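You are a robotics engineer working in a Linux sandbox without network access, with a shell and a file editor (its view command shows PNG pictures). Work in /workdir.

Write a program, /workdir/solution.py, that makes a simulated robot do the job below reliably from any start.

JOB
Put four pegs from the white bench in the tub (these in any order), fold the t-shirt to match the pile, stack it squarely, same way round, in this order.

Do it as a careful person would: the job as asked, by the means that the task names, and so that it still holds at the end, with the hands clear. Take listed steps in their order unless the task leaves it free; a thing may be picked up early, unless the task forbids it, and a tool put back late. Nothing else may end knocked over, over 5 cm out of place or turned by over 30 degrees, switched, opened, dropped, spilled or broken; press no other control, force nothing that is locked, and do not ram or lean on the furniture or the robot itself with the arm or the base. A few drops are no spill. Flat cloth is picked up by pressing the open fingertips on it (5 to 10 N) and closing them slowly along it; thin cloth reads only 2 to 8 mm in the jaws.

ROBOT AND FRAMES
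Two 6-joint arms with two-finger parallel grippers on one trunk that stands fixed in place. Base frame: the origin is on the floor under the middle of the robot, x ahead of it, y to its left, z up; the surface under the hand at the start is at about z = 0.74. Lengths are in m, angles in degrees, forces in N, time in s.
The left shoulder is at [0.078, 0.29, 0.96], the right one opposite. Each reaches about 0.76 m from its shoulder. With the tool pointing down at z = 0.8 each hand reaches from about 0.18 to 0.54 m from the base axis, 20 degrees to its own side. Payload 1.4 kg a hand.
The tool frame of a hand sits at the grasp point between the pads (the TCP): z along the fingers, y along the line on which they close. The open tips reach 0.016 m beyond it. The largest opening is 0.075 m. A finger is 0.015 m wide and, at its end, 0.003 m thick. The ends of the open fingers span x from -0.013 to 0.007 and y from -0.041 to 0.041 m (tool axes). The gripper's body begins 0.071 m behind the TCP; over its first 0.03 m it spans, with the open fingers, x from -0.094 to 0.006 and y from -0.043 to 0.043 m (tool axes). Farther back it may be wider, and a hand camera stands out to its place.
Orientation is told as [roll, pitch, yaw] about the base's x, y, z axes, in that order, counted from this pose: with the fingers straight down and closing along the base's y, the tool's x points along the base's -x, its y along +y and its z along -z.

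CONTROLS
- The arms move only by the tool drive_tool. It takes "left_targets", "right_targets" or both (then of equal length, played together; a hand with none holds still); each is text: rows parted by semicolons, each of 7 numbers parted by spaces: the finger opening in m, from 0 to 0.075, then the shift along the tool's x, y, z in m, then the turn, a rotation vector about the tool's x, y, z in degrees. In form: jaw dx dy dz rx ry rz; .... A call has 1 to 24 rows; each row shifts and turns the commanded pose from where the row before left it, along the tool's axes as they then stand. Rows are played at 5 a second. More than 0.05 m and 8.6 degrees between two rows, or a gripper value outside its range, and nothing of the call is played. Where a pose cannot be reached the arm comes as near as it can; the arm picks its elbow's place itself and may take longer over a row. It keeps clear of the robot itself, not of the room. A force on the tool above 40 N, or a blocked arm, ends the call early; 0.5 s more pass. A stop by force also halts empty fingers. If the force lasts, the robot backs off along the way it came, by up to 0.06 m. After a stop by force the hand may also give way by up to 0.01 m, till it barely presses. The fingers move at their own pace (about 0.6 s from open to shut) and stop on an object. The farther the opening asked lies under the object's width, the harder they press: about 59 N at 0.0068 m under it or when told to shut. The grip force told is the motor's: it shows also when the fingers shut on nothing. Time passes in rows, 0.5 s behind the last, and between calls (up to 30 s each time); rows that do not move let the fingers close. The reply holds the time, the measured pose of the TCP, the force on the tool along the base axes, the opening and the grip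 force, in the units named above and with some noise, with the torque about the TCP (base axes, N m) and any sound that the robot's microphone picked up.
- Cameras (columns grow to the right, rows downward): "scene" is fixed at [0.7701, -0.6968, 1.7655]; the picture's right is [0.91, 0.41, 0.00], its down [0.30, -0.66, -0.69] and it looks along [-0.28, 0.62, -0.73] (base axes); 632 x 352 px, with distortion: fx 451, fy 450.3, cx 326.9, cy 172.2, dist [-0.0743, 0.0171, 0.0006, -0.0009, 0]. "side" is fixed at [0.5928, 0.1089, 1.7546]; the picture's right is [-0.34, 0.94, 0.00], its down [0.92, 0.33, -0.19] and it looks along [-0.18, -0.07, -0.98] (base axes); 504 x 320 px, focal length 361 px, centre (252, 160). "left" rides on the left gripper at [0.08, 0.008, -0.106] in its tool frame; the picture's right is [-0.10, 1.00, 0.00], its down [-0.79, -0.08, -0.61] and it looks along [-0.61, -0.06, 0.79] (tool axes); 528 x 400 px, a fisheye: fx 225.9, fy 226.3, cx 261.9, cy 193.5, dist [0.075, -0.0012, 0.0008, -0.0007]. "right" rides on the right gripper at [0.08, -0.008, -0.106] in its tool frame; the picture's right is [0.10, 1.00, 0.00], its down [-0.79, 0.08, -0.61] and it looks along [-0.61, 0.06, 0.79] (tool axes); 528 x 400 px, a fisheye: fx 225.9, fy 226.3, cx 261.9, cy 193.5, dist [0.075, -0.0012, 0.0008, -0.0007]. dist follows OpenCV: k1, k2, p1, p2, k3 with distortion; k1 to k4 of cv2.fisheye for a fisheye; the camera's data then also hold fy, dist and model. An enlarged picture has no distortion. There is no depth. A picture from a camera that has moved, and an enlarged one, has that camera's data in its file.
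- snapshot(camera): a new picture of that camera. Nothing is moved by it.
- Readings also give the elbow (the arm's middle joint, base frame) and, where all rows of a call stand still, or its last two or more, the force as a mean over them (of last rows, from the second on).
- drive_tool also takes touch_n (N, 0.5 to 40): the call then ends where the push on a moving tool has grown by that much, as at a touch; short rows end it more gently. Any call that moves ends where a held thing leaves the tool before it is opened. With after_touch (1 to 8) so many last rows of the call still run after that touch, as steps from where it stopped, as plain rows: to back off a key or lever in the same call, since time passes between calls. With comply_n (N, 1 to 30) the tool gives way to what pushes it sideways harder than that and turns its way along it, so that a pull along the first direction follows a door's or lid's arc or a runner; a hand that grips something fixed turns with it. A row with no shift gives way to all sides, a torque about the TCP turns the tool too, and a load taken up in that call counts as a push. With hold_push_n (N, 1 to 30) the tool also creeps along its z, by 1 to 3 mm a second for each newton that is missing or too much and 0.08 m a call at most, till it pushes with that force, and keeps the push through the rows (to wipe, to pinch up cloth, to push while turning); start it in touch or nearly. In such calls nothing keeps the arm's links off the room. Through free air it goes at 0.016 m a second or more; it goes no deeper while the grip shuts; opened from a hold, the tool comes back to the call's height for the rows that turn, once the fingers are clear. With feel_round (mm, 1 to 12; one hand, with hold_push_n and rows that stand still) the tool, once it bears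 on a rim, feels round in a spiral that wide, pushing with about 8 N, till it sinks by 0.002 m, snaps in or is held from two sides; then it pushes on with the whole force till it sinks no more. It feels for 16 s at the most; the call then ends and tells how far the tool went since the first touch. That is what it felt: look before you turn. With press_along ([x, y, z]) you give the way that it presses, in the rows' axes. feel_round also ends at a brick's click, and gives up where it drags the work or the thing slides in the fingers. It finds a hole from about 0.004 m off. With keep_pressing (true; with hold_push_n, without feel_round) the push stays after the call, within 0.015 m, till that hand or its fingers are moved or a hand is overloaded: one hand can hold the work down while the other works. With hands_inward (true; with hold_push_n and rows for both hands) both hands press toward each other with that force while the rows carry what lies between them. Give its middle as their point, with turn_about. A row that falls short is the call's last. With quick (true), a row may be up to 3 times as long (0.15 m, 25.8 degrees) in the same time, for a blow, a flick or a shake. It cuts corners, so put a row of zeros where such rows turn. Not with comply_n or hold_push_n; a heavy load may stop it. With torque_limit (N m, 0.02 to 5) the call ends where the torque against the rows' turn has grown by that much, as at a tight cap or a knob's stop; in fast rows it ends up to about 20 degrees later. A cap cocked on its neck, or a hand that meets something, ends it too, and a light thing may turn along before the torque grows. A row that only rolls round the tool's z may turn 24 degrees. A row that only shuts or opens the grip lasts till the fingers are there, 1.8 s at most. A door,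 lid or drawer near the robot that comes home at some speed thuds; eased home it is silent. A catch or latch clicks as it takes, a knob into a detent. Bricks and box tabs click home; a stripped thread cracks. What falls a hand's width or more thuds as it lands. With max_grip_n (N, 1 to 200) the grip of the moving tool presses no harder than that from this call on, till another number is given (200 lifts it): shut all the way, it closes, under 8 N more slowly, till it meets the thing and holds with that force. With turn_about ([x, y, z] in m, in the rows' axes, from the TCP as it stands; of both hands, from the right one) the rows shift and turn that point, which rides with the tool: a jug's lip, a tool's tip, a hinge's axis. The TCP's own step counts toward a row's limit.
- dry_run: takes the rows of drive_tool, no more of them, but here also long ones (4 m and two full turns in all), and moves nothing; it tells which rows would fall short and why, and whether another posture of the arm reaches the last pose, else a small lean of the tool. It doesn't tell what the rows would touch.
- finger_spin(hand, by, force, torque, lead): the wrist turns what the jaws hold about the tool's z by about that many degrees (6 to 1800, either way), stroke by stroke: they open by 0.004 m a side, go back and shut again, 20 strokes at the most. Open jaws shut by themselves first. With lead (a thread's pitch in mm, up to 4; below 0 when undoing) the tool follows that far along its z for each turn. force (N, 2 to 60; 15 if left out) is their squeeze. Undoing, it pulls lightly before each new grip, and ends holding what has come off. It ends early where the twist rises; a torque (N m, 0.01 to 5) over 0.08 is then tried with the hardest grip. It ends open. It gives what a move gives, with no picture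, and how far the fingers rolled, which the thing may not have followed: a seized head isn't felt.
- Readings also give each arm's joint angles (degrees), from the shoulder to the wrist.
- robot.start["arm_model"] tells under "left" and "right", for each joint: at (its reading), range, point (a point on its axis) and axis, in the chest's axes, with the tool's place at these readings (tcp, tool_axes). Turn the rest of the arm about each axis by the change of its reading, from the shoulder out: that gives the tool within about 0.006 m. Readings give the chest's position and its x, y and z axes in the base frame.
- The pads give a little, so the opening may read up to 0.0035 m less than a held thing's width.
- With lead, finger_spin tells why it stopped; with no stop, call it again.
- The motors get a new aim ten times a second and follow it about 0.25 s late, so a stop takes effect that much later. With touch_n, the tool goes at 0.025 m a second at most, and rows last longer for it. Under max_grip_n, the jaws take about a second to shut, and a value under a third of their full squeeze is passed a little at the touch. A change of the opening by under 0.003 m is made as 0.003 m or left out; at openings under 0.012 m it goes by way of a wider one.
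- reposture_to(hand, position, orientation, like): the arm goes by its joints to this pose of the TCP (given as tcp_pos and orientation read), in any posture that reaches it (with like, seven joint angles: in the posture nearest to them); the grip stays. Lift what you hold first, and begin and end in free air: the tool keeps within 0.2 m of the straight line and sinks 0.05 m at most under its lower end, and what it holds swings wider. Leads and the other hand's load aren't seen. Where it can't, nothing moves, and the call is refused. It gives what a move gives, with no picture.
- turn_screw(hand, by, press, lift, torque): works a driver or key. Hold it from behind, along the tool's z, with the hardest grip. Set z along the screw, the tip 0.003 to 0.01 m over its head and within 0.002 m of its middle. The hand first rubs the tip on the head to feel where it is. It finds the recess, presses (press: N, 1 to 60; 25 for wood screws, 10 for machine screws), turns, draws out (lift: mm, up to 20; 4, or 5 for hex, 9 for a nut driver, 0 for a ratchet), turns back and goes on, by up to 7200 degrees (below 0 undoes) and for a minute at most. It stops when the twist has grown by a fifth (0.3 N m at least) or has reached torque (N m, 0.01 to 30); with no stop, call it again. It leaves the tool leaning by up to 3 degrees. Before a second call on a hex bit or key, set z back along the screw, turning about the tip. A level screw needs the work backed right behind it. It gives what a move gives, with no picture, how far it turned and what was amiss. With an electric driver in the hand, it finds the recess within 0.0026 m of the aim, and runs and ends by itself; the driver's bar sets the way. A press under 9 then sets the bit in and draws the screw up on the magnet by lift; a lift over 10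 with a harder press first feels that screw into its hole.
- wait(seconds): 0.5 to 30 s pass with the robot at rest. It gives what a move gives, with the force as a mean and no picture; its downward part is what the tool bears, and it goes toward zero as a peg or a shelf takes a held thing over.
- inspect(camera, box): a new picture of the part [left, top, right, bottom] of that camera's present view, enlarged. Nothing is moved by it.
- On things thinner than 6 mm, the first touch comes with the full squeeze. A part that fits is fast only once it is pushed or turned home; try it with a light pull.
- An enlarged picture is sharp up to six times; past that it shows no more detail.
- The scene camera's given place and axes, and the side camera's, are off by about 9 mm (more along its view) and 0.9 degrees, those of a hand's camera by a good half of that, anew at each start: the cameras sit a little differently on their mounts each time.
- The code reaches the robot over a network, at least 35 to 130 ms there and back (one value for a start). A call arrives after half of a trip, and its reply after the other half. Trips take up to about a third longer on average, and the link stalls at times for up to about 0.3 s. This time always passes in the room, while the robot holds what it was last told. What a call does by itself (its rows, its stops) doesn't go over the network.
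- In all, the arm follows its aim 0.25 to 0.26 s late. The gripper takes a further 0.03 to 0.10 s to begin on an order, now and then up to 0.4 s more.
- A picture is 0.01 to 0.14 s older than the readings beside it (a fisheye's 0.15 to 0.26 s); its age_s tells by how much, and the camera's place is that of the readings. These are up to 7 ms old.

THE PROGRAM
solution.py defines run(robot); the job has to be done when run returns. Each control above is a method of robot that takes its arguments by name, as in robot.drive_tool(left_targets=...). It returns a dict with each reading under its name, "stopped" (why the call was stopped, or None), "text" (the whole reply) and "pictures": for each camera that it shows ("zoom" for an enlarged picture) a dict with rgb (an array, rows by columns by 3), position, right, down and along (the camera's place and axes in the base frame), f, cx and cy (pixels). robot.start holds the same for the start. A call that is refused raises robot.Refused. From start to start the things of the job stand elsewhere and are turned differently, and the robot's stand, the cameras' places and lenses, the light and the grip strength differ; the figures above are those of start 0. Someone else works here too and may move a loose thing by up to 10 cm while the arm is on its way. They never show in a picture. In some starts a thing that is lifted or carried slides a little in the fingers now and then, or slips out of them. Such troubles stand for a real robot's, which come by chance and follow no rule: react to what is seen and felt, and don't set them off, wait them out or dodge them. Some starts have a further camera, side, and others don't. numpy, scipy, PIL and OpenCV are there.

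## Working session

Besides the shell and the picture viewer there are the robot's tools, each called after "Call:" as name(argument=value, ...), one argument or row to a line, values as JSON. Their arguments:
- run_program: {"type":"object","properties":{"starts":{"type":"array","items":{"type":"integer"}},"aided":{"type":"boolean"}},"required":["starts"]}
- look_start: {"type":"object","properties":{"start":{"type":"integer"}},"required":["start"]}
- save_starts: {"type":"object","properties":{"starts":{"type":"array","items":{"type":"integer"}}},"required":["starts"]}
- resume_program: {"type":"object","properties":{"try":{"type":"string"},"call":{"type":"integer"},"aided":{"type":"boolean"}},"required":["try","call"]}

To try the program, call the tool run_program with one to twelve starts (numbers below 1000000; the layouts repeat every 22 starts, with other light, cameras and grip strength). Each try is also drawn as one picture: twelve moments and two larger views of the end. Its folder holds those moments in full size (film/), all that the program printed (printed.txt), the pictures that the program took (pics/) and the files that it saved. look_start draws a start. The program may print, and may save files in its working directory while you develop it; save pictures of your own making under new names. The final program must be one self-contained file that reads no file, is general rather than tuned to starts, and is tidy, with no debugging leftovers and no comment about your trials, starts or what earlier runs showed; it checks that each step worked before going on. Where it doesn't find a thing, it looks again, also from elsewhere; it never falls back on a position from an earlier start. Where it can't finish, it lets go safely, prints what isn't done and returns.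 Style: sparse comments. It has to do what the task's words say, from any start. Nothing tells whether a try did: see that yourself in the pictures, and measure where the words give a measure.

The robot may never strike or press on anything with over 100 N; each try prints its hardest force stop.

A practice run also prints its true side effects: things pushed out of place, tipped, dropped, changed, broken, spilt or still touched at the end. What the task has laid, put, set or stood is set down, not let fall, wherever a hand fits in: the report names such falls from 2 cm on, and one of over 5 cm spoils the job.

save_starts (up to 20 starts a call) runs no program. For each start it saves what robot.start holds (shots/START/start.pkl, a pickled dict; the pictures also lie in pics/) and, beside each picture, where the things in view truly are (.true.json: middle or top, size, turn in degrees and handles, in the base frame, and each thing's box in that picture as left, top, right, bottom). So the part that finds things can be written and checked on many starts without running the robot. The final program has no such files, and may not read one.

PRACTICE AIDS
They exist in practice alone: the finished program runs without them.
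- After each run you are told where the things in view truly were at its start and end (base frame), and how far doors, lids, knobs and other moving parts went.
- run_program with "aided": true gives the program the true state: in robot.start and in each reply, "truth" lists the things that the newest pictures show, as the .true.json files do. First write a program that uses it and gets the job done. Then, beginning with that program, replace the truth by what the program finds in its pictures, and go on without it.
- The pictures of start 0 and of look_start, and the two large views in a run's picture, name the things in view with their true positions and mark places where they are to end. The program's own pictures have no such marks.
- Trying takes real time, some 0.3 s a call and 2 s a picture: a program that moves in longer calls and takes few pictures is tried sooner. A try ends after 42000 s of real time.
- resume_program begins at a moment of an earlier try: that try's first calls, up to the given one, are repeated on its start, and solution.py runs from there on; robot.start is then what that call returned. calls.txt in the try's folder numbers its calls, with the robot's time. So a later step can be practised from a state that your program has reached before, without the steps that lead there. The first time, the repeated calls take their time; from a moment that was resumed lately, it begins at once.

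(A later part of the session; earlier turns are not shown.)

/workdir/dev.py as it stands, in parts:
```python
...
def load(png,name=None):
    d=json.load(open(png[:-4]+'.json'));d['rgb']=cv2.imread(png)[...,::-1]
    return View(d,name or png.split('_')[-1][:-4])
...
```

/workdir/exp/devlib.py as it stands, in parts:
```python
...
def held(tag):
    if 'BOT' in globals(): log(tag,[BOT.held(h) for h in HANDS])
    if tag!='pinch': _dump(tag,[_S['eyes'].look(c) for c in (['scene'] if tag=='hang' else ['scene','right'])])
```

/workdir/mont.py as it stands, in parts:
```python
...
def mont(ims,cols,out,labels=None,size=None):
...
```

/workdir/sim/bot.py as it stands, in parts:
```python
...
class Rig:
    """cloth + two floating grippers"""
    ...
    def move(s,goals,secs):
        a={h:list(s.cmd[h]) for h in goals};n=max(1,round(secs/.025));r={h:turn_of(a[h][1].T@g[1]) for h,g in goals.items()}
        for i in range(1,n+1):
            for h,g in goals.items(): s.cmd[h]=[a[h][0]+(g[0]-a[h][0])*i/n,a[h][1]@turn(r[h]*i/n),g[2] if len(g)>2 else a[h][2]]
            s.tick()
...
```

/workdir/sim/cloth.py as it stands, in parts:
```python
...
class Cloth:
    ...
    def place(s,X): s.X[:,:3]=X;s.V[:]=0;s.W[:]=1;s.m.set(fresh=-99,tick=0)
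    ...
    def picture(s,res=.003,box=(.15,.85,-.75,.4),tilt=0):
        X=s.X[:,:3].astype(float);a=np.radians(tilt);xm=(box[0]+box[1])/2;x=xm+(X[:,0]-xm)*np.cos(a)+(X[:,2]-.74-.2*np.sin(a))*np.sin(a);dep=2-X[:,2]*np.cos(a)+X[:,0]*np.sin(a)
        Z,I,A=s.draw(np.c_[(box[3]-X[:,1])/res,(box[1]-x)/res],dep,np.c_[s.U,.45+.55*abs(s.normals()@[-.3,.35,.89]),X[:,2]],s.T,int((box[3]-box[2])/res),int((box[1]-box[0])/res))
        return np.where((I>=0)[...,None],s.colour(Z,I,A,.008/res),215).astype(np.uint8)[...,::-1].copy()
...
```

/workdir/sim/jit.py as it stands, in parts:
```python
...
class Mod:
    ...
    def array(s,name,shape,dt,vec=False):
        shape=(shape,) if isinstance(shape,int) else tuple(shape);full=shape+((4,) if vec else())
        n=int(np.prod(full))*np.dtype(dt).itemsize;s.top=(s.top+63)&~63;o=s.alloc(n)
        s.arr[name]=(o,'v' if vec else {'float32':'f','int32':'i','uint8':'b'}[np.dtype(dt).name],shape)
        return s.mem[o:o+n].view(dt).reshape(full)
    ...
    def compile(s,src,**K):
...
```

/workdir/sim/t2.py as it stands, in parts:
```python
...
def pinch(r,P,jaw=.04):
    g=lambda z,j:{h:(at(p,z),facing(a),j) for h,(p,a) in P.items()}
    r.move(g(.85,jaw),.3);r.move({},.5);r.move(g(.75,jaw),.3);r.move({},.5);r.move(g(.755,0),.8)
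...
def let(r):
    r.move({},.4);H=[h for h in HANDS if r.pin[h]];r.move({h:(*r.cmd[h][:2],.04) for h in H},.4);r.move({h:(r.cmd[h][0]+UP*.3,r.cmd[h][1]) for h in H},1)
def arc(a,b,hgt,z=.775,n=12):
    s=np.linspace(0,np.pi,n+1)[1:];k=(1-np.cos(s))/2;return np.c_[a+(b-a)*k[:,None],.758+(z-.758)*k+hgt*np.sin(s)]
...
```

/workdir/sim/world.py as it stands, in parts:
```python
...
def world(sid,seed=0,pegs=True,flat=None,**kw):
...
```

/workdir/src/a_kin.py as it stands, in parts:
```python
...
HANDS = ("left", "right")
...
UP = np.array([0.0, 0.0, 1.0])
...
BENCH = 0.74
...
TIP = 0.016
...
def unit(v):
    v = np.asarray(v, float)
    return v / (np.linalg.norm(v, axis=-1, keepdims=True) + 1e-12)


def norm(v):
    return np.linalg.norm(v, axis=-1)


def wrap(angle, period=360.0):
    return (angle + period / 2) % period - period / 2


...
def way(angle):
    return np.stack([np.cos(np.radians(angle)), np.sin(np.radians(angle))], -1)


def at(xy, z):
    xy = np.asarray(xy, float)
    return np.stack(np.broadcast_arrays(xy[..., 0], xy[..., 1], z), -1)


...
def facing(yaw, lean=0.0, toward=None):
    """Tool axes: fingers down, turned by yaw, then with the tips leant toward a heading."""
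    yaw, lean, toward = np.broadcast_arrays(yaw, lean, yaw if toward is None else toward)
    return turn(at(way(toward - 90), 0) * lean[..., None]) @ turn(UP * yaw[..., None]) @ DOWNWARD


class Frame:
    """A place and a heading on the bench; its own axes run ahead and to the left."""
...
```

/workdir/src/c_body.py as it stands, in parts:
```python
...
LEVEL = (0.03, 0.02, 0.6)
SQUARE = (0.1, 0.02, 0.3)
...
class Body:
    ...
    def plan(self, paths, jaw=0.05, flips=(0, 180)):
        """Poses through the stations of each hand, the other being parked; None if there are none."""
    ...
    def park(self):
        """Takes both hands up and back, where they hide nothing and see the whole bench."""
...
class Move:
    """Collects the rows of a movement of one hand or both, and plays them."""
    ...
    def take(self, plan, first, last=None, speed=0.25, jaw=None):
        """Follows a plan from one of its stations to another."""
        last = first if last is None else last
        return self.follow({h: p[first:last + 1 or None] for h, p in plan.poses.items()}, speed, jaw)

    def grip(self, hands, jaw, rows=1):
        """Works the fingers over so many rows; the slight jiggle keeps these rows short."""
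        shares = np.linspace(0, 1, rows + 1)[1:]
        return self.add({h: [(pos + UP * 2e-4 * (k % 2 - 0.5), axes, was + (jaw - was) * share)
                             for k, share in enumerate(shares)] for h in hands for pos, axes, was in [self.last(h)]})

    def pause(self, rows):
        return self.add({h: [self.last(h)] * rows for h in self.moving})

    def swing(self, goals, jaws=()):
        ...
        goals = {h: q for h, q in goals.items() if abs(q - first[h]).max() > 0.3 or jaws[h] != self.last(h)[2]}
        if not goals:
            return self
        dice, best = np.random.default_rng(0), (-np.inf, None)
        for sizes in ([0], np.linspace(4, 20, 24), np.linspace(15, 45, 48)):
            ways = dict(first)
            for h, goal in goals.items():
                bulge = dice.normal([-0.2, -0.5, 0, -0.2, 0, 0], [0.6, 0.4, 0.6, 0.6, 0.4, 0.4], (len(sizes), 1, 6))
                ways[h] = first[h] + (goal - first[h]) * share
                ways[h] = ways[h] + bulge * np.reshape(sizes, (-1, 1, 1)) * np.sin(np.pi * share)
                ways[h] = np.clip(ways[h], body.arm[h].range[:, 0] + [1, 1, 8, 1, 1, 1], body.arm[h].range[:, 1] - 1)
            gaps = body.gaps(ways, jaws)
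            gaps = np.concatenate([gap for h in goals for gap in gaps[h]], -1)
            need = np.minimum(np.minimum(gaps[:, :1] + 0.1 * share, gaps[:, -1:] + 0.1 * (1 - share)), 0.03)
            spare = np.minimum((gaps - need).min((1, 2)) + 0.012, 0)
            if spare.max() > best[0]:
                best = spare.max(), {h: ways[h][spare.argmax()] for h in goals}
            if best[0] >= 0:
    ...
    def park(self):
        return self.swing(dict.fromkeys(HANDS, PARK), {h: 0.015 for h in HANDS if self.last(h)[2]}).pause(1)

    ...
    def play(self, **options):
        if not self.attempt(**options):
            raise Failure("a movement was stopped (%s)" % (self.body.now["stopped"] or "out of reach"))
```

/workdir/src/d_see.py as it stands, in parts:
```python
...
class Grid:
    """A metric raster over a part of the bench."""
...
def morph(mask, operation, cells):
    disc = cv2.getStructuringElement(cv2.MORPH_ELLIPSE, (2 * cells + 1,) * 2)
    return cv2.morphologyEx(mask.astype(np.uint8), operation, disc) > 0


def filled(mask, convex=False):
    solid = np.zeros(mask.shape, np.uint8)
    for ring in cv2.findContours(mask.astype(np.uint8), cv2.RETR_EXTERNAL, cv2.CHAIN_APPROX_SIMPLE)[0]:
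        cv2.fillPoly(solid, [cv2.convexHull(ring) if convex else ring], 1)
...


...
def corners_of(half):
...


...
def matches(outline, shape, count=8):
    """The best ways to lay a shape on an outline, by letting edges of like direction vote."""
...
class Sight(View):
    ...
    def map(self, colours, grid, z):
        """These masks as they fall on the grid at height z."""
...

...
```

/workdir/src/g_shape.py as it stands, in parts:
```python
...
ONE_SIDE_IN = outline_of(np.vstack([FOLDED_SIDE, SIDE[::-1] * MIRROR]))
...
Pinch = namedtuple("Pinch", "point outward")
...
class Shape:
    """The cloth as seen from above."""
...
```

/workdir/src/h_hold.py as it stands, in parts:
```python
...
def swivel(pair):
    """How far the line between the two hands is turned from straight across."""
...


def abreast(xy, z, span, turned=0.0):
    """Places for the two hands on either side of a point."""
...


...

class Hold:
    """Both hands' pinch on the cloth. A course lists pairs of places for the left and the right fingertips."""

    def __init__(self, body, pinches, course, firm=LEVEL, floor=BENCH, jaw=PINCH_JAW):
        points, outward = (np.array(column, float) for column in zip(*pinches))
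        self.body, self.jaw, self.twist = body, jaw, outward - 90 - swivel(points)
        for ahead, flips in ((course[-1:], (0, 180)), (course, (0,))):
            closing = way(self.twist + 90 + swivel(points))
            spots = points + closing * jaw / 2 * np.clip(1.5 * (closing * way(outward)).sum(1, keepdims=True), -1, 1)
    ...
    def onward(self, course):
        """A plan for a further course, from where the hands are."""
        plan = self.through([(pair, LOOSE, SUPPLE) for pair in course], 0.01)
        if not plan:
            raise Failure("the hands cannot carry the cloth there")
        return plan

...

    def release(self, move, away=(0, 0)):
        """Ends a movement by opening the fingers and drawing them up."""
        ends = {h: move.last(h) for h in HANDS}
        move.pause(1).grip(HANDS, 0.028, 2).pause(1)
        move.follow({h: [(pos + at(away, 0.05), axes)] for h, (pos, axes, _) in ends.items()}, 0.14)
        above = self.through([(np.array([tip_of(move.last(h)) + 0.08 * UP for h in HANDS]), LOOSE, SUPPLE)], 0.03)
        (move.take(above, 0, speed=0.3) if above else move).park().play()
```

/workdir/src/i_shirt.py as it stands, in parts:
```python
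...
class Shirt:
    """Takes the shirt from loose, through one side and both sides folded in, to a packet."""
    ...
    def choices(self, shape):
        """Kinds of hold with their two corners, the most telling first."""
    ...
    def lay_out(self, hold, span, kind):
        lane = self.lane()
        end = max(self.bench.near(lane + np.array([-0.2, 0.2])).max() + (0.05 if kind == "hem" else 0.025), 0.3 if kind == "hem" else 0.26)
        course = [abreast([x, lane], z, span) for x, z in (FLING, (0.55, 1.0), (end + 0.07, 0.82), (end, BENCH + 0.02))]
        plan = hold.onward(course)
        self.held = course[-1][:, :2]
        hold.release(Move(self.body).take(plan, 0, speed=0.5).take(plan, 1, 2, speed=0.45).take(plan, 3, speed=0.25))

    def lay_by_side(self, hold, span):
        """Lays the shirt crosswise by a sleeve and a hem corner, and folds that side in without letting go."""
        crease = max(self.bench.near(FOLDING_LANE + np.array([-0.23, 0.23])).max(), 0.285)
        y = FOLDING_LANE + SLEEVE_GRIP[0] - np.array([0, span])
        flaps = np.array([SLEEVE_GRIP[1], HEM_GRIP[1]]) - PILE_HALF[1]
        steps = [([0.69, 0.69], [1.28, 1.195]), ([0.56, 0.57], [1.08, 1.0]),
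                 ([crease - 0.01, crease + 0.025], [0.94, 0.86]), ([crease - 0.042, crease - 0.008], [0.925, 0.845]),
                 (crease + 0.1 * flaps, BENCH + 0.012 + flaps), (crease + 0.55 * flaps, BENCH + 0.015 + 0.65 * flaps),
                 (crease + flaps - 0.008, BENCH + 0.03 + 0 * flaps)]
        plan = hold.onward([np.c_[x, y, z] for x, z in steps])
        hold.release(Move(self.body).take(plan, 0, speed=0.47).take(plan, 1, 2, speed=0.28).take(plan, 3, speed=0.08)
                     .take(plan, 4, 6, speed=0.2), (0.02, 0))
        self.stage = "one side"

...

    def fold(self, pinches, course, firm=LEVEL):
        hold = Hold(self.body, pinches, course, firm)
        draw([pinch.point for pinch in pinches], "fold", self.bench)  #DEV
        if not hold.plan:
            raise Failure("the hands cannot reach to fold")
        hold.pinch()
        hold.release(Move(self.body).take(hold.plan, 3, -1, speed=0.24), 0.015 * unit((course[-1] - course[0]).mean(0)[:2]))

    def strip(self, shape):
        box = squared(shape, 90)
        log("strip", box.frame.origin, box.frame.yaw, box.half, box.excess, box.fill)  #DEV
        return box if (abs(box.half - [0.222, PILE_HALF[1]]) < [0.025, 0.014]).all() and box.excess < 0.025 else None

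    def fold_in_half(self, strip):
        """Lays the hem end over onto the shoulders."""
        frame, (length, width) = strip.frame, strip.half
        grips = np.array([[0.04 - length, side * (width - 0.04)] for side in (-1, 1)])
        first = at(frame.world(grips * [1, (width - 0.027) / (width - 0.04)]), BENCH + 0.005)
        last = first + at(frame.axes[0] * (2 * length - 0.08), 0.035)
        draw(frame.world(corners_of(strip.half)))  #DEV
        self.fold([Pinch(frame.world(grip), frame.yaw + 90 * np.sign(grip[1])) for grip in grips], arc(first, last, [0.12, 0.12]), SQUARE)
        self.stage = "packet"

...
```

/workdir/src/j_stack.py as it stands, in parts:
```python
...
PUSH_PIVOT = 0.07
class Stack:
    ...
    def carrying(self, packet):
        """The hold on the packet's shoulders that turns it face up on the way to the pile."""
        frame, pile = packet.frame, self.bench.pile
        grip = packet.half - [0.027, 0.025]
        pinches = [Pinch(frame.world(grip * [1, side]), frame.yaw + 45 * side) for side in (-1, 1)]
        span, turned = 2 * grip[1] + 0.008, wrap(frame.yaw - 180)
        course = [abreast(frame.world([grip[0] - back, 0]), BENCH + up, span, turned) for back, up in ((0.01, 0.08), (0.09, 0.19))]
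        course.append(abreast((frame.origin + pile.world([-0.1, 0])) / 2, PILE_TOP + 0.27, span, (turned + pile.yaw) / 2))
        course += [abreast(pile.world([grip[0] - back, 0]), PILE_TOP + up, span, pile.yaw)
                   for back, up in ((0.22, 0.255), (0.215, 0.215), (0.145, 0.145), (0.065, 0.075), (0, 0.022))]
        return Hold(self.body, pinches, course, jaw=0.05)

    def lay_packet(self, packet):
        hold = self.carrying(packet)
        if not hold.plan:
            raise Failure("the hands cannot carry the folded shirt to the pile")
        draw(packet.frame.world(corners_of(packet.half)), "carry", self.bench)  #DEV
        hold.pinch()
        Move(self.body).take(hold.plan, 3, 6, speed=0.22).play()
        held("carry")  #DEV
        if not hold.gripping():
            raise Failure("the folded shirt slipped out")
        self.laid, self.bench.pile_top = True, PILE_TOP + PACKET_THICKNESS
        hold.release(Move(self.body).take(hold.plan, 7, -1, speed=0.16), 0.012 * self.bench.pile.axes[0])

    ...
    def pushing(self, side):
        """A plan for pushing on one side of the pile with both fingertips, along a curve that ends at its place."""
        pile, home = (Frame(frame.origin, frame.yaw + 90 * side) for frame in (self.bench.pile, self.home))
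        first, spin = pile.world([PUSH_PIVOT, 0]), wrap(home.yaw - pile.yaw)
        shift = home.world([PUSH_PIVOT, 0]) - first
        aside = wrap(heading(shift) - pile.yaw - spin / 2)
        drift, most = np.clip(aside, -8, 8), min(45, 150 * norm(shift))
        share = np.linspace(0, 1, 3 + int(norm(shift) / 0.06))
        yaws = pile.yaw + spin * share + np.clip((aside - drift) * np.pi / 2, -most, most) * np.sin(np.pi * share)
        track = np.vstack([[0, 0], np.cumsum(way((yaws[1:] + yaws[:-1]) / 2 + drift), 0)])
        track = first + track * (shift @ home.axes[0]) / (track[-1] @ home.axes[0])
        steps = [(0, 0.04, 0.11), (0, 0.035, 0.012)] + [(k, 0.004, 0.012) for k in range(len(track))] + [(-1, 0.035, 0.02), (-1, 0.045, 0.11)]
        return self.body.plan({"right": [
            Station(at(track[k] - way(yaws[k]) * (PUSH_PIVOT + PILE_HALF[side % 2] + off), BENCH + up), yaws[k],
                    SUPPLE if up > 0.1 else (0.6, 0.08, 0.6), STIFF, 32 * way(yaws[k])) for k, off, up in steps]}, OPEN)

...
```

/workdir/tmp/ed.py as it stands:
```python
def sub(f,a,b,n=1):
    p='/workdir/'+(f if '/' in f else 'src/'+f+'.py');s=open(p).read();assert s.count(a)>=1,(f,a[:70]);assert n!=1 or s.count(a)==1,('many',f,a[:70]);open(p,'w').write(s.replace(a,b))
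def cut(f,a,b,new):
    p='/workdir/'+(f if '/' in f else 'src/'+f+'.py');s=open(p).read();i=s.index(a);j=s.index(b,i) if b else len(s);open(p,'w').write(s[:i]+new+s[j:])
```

View /workdir/v/a.png

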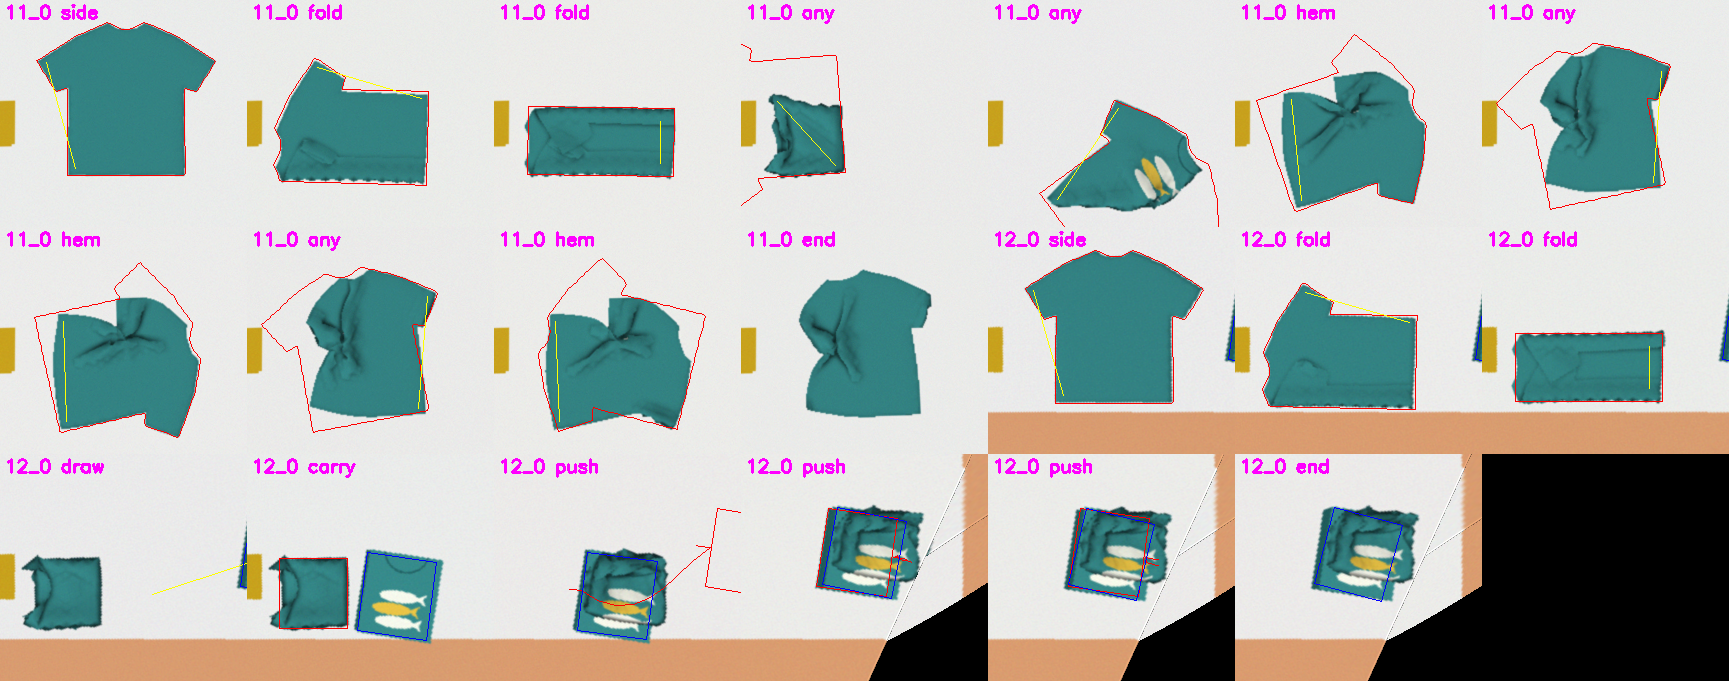

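```bash
cd /workdir/tmp; export OPENBLAS_NUM_THREADS=1; python3 - <<'E'
from ed import *
sub('c_body','''                ways[h] = first[h] + (goal - first[h]) * share
''','''                lead = dice.uniform(-0.4, 0.4, (len(sizes), 1, 1)) * (len(sizes) > 1)
                ways[h] = first[h] + (goal - first[h]) * np.clip(share + lead * np.sin(np.pi * share), 0, 1)
''')
cut('h_hold','    def release(',None,'''    def release(self, move, plan):
        """Ends a movement by opening the fingers and leaving by the last two stations of its plan."""
        move.pause(1).grip(HANDS, 0.028, 2).pause(1).take(plan, -2, speed=0.14).take(plan, -1, speed=0.3).park().play()
''')
sub('h_hold','for pair in course], 0.01)','for pair in course], 0.03)')
sub('h_hold','''class Hold:''','''def leaving(course, away=(0, 0)):
    return [*course, course[-1] + at(away, 0.05), course[-1] + at(away, 0.12)]


class Hold:''')
sub('i_shirt','plan = hold.onward(course)','plan = hold.onward(leaving(course))')
sub('i_shirt','.take(plan, 3, speed=0.25))','.take(plan, 3, speed=0.25), plan)')
sub('i_shirt','hold.onward([np.c_[x, y, z] for x, z in steps])','hold.onward(leaving([np.c_[x, y, z] for x, z in steps], (0.02, 0)))')
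sub('i_shirt','speed=0.2), (0.02, 0))','speed=0.2), plan)')
sub('i_shirt','''    def fold(self, pinches, course, firm=LEVEL):
        hold = Hold(self.body, pinches, course, firm)''','''    def fold(self, pinches, course, **manner):
        hold = Hold(self.body, pinches, leaving(course, 0.015 * unit((course[-1] - course[0])[:, :2])), **manner)''')
cut('i_shirt','        hold.release(Move(self.body).take(hold.plan, 3, -1','\n\n    def strip','        hold.release(Move(self.body).take(hold.plan, 3, -3, speed=0.24), hold.plan)')
cut('i_shirt','        grips = np.array([[0.04 - length','        self.stage = "packet"','''        grips = np.array([[0.028 - length, side * (width - 0.03)] for side in (-1, 1)])
        first = at(frame.world(grips * [1, (width - 0.02) / (width - 0.03)]), BENCH + 0.005)
        last = first + at(frame.axes[0] * (2 * length - 0.06), 0.035)
        pinches = [Pinch(frame.world(grip), frame.yaw + 90 * np.sign(grip[1])) for grip in grips]
        draw(frame.world(corners_of(strip.half)))  #DEV
        self.fold(pinches, arc(first, last, [0.12, 0.12]), firm=SQUARE, jaw=0.05)
''')
sub('j_stack','Hold(self.body, pinches, course, jaw=0.05)','Hold(self.body, pinches, leaving(course, 0.012 * pile.axes[0]), jaw=0.06)')
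sub('j_stack','.take(hold.plan, 7, -1, speed=0.16), 0.012 * self.bench.pile.axes[0])','.take(hold.plan, 7, -3, speed=0.16), hold.plan)')
sub('j_stack','''        shift = home.world([PUSH_PIVOT, 0]) - first
''','''        short = 0.03 if norm(home.origin - pile.origin) > 0.12 else 0
        shift = home.world([PUSH_PIVOT - short, 0]) - first
''')
E
cd ../sim; cat > pol.py <<'E'
# fast closed loop of the spreading policy on the bare rig
from t2 import *
import time
for _f in sorted(glob.glob('/workdir/src/[c-y]_*.py')): exec(compile(open(_f).read(),_f,'exec'))
def log(*a): pass
def draw(*a): pass
G=Grid((.08,-.5),(.95,.5),.003);BASE=np.array([[.06,.3],[.06,-.3]])
def mask(r):
    m=np.zeros(G.xy.shape[:2],np.uint8);P=((r.c.X[:,:2]-G.low)/G.step*8)[:,::-1].round().astype(np.int32)
    for t in r.c.T: cv2.fillConvexPoly(m,P[t],1,8,3)
    return filled(morph(m,cv2.MORPH_OPEN,1))
def go(r,pair,T,tw=None): r.move({h:(pair[i]+UP*TIP,r.cmd[h][1] if tw is None else facing(tw[i]+swivel(pair))) for i,h in enumerate(HANDS)},T)
def act(r,kind,pinches):
    pts=np.array([p.point for p in pinches])+r.rng.normal(0,.003,(2,2));out=np.array([p.outward for p in pinches]);tw=wrap(out-90-swivel(pts),180)
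    pinch(r,{h:(pts[i]+.021*way(out[i]),tw[i]+swivel(pts)) for i,h in enumerate(HANDS)},.042);H=[r.held(h) for h in HANDS]
    if any(x is None for x in H): let(r);return None,H
    lane=.08 if kind=='side' else .02;span=min(norm(pts[0]-pts[1]),.316 if kind=='side' else .54)
    go(r,at(pts,.84),.4,tw);go(r,abreast((pts.mean(0)+[.42,lane])/2,1.04,span,swivel(pts)/2),.6,tw);go(r,abreast([.42,lane],[1.29,1.205] if kind=='side' else 1.23,span),.6,tw);r.move({},.6)
    if kind=='side':
        c=max(r.near,.285);f=np.array([.135,.051]);y=lane+.107-np.array([0,span])
        for x,z,T in[([.69,.69],[1.28,1.195],.6),([.56,.57],[1.08,1.0],.85),([c-.01,c+.025],[.94,.86],1.15),([c-.042,c-.008],[.925,.845],.6),(c+.1*f,.752+f,.35),(c+.55*f,.755+.65*f,.4),(c+f-.008,.77+0*f,.45)]: go(r,np.c_[x,y,z],T)
        let(r);return None,H
    span=min(r.geo,.54);go(r,abreast([.42,lane],1.23,span),.5);r.move({},.5);e=max(r.near+.05,.3) if kind=='hem' else max(r.near+.025,.26)
    for x,z,T in((.69,1.21,.6),(.55,1.,.55),(e+.07,.82,.65),(e,.76,.4)): go(r,abreast([x,lane],z,span),T)
    let(r);return abreast([e,lane],0,span)[:,:2],H
def episode(seed,N=10):
    g=np.random.default_rng(seed);r=Rig(near=g.uniform(.15,.28),pile=((.5,-.6),0),seed=seed,c=g.uniform(.016,.023),mu=g.uniform(.35,.7))
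    H=np.load('/workdir/sim/heaps.npy');X=H[seed%len(H)].astype(float);X[:,:2]=Frame((.47,-.1),g.uniform(0,360)).world(X[:,:2]-X[:,:2].mean(0));r.c.place(X);r.move({},.3)
    class B: body=None
    S=Shirt(B);film=[]
    for k in range(N):
        sh=Shape(G,mask(r));im=r.c.picture(.005,(.17,.85,-.36,.38))
        if k and kind=='side' and matches(sh.outline,ONE_SIDE_IN,4)[0].score>1.1: film.append((im,'OK'));return k,film
        for kind,pair in S.choices(sh):
            pair=pair if kind=='side' or abs(swivel(pair))<90 else pair[::-1];P=[sh.pinch(c) for c in pair];pts=np.array([p.point for p in P])
            if abs(swivel(pts))<125 and(pts[:,0]>r.near+.012).all() and(norm(pts-BASE)<.675).all(): break
        cv2.polylines(im,[np.int32(([.85,.38]-pts)[:,::-1]/.005)],False,(0,255,255));film.append((im,'%d %s'%(seed,kind)));S.held,H=act(r,kind,P)
    return 99,film
if __name__=='__main__':
    from multiprocessing import Pool
    cv2.setNumThreads(0);R=Pool(2).map(episode,range(int(sys.argv[1]),int(sys.argv[2])),1);print([x[0] for x in R]);F=sum((x[1] for x in R),[]);mont([x[0] for x in F],13,'/workdir/v/a.png',[x[1] for x in F])
E
time python3 pol.py 0 14
```

```text
[99, 3, 3, 4, 99, 99, 99, 8, 2, 99, 99, 3, 99, 2]
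real	3m58.595s
user	7m25.564s
sys	0m0.280s
```

View /workdir/v/a.png

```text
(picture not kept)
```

```bash
cd /workdir; ls; wc -l src/*.py exp/devlib.py exp/e8.py
```

```text
__pycache__
build.sh
dev.py
exp
fake.py
faketest.py
mkwhich.py
mont.py
old
pics
runs
shots
show.py
sim
solution.py
src
start0
tmp
v
  170 src/a_kin.py
   58 src/b_cam.py
  308 src/c_body.py
  303 src/d_see.py
  168 src/e_bench.py
  171 src/f_pegs.py
   73 src/g_shape.py
   78 src/h_hold.py
  174 src/i_shirt.py
   95 src/j_stack.py
   43 exp/devlib.py
   43 exp/e8.py
 1684 total
```

```bash
cd /workdir; cat src/g_shape.py src/h_hold.py
```

```text
# ---------------------------------------------------------------- the shirt's shape

# Places on the flat shirt: toward the collar and to the side, from its middle.
SLEEVE = np.array([0.114, 0.269])
HEM = np.array([-0.23, 0.177])
SIDE = np.array([HEM, (0.033, 0.175), (0.022, 0.211), SLEEVE, (0.189, 0.151), (0.23, 0.055), (0.21, 0.015)])
FOLDED_SIDE = np.array([(HEM[0], PILE_HALF[1]), (0.208, PILE_HALF[1]), *SIDE[-2:]])
MIRROR = np.array([1, -1])
FLAT = outline_of(np.vstack([SIDE, SIDE[::-1] * MIRROR]))
ONE_SIDE_IN = outline_of(np.vstack([FOLDED_SIDE, SIDE[::-1] * MIRROR]))
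INSET = 0.03

Pinch = namedtuple("Pinch", "point outward")
Box = namedtuple("Box", "frame half excess fill")


class Shape:
    """The cloth as seen from above."""

    def __init__(self, grid, mask):
        self.cells, self.area = grid.xy[mask], mask.sum() * grid.step ** 2
        self.outline = grid.outline(mask)
        self.points = self.outline.points
        bend = ndimage.gaussian_filter1d(self.bend(3), 0.7, mode="wrap")
        self.corners = np.flatnonzero((bend == ndimage.maximum_filter1d(bend, 7, mode="wrap")) & (bend > 24))

    def bend(self, reach):
        """How sharply the outline turns at each point, over so many centimetres either way."""
        points = self.points
        return wrap(heading(np.roll(points, -reach, 0) - points) - heading(points - np.roll(points, reach, 0)))

    def pinch(self, corner):
        outward = heading(corner - self.cells[norm(self.cells - corner) < 0.06].mean(0))
        return Pinch(corner - (INSET - 0.006) * way(outward), outward)

    def corner_near(self, place):
        corners = self.points[self.corners]
        return corners[np.argmin(norm(corners - place))]

    def edges(self):
        """Pairs of corners, each with how promising it is: far apart, sharp, and with the cloth to one side."""
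        bend = self.bend(5)
        for i, j in itertools.combinations(self.corners, 2):
            pair = self.points[[i, j]]
            split = (Frame(pair[0], heading(pair[1] - pair[0])).local(self.cells[::9])[:, 1] > 0).mean()
            crossing = min(split, 1 - split) * np.clip((self.area - 0.04) / 0.03, 0, 1)
            yield min(norm(pair[0] - pair[1]), 0.38) + np.minimum(bend[[i, j]], 95).sum() / 500 - 0.6 * crossing, pair

    def hems(self):
        """The pairs of corners that could be the ends of the hem, each with how unlike one it is."""
        bend, count = self.bend(8), len(self.points)
        for i, j in itertools.permutations(self.corners, 2):
            edge = self.points[(i + np.arange((j - i) % count + 1)) % count]
            length, bow = abs(Frame(edge[0], heading(edge[-1] - edge[0])).local(edge)).max(0)
            flaws = np.r_[(length - 0.34) / 0.1, bow / 0.035, (bend[[i, j]] - 88) / 32]
            if abs(flaws).max() < 1 and length < 0.39:
                yield norm(flaws), self.points[[i, j]]


def squared(shape, yaw):
    """The rectangle that the cloth's four sides mostly keep to, headed about this way."""
    best = None
    for trial in yaw + np.arange(-40, 40.1, 1):
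        local = Frame((0, 0), trial).local(shape.points)
        sides = np.round((heading(shape.outline.normals) - trial) / 90).astype(int) % 4
        depth = (local * way(90 * sides)).sum(1)
        lines = np.array([np.median(np.r_[depth[sides == k], (local @ way(90 * k)).max()]) for k in range(4)])
        misfit = np.minimum(abs(depth - lines[sides]), 0.02).mean()
        if best is None or misfit < best[0]:
            best = misfit, Frame(Frame((0, 0), trial).world((lines[:2] - lines[2:]) / 2), trial), (lines[:2] + lines[2:]) / 2
    _, frame, half = best
    inside = (abs(frame.local(shape.cells)) < half).all(1).mean()
    return Box(frame, half, (abs(frame.local(shape.points)) - half).max(), shape.area * inside / (4 * half.prod()))
# ---------------------------------------------------------------- holding cloth

PINCH_JAW = 0.042
PINCH_DEPTH = 0.012
CLOTH_READS = 0.0012


class Miss(Failure):
    """A step failed before it had changed anything."""


def swivel(pair):
    """How far the line between the two hands is turned from straight across."""
    return wrap(heading(pair[0] - pair[1]) - 90)


def abreast(xy, z, span, turned=0.0):
    """Places for the two hands on either side of a point."""
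    return at(np.asarray(xy) + np.outer([0.5, -0.5], span * way(90 + turned)), np.asarray(z, float))


def arc(first, last, height, count=6):
    """A course over a bow of this height."""
    angles = np.linspace(0, np.pi, count + 1)[1:]
    return [first + (last - first) * (1 - np.cos(a)) / 2 + np.outer(height, UP) * np.sin(a) for a in angles]


def leaving(course, away=(0, 0)):
    return [*course, course[-1] + at(away, 0.05), course[-1] + at(away, 0.12)]


class Hold:
    """Both hands' pinch on the cloth. A course lists pairs of places for the left and the right fingertips."""

    def __init__(self, body, pinches, course, firm=LEVEL, floor=BENCH, jaw=PINCH_JAW):
        points, outward = (np.array(column, float) for column in zip(*pinches))
        self.body, self.jaw, self.twist = body, jaw, outward - 90 - swivel(points)
        for ahead, flips in ((course[-1:], (0, 180)), (course, (0,))):
            closing = way(self.twist + 90 + swivel(points))
            spots = points + closing * jaw / 2 * np.clip(1.5 * (closing * way(outward)).sum(1, keepdims=True), -1, 1)
            steps = [(at(spots, floor + 0.11), LOOSE, SUPPLE), (at(spots, floor + 0.025), LOOSE, STIFF),
                     (at(spots, floor - PINCH_DEPTH), firm, RIGID)]
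            self.plan = self.through(steps + [(pair, LOOSE, SUPPLE) for pair in ahead], jaw, flips)
            if not self.plan:
                break
            self.twist = np.array([yaw_of(self.plan.poses[h][2]) for h in HANDS]) - swivel(points)
            if len(flips) > 1:
                self.cost = self.plan.cost

    def through(self, steps, jaw, flips=(0,)):
        return self.body.plan({h: [Station(pair[i], self.twist[i] + swivel(pair), firm, tie) for pair, firm, tie in steps]
                               for i, h in enumerate(HANDS)}, jaw, flips)

    def onward(self, course):
        """A plan for a further course, from where the hands are."""
        plan = self.through([(pair, LOOSE, SUPPLE) for pair in course], 0.03)
        if not plan:
            raise Failure("the hands cannot carry the cloth there")
        return plan

    def tips(self):
        return np.array([self.body.tip(h) for h in HANDS])

    def gripping(self):
        return min(self.body.width(h) for h in HANDS) > CLOTH_READS

    def pinch(self):
        plan = self.plan
        Move(self.body).begin(plan, self.jaw).take(plan, 1, speed=0.25).take(plan, 2, speed=0.07).pause(1) \
            .grip(HANDS, 0, 4).play()
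        log("pinched", self.tips().tolist(), [self.body.width(h) for h in HANDS], [self.body.force(h)[2] for h in HANDS])  #DEV
        held("pinch")  #DEV
        if not self.gripping():
            raise Miss("the fingers missed the cloth")

    def release(self, move, plan):
        """Ends a movement by opening the fingers and leaving by the last two stations of its plan."""
        move.pause(1).grip(HANDS, 0.028, 2).pause(1).take(plan, -2, speed=0.14).take(plan, -1, speed=0.3).park().play()
```

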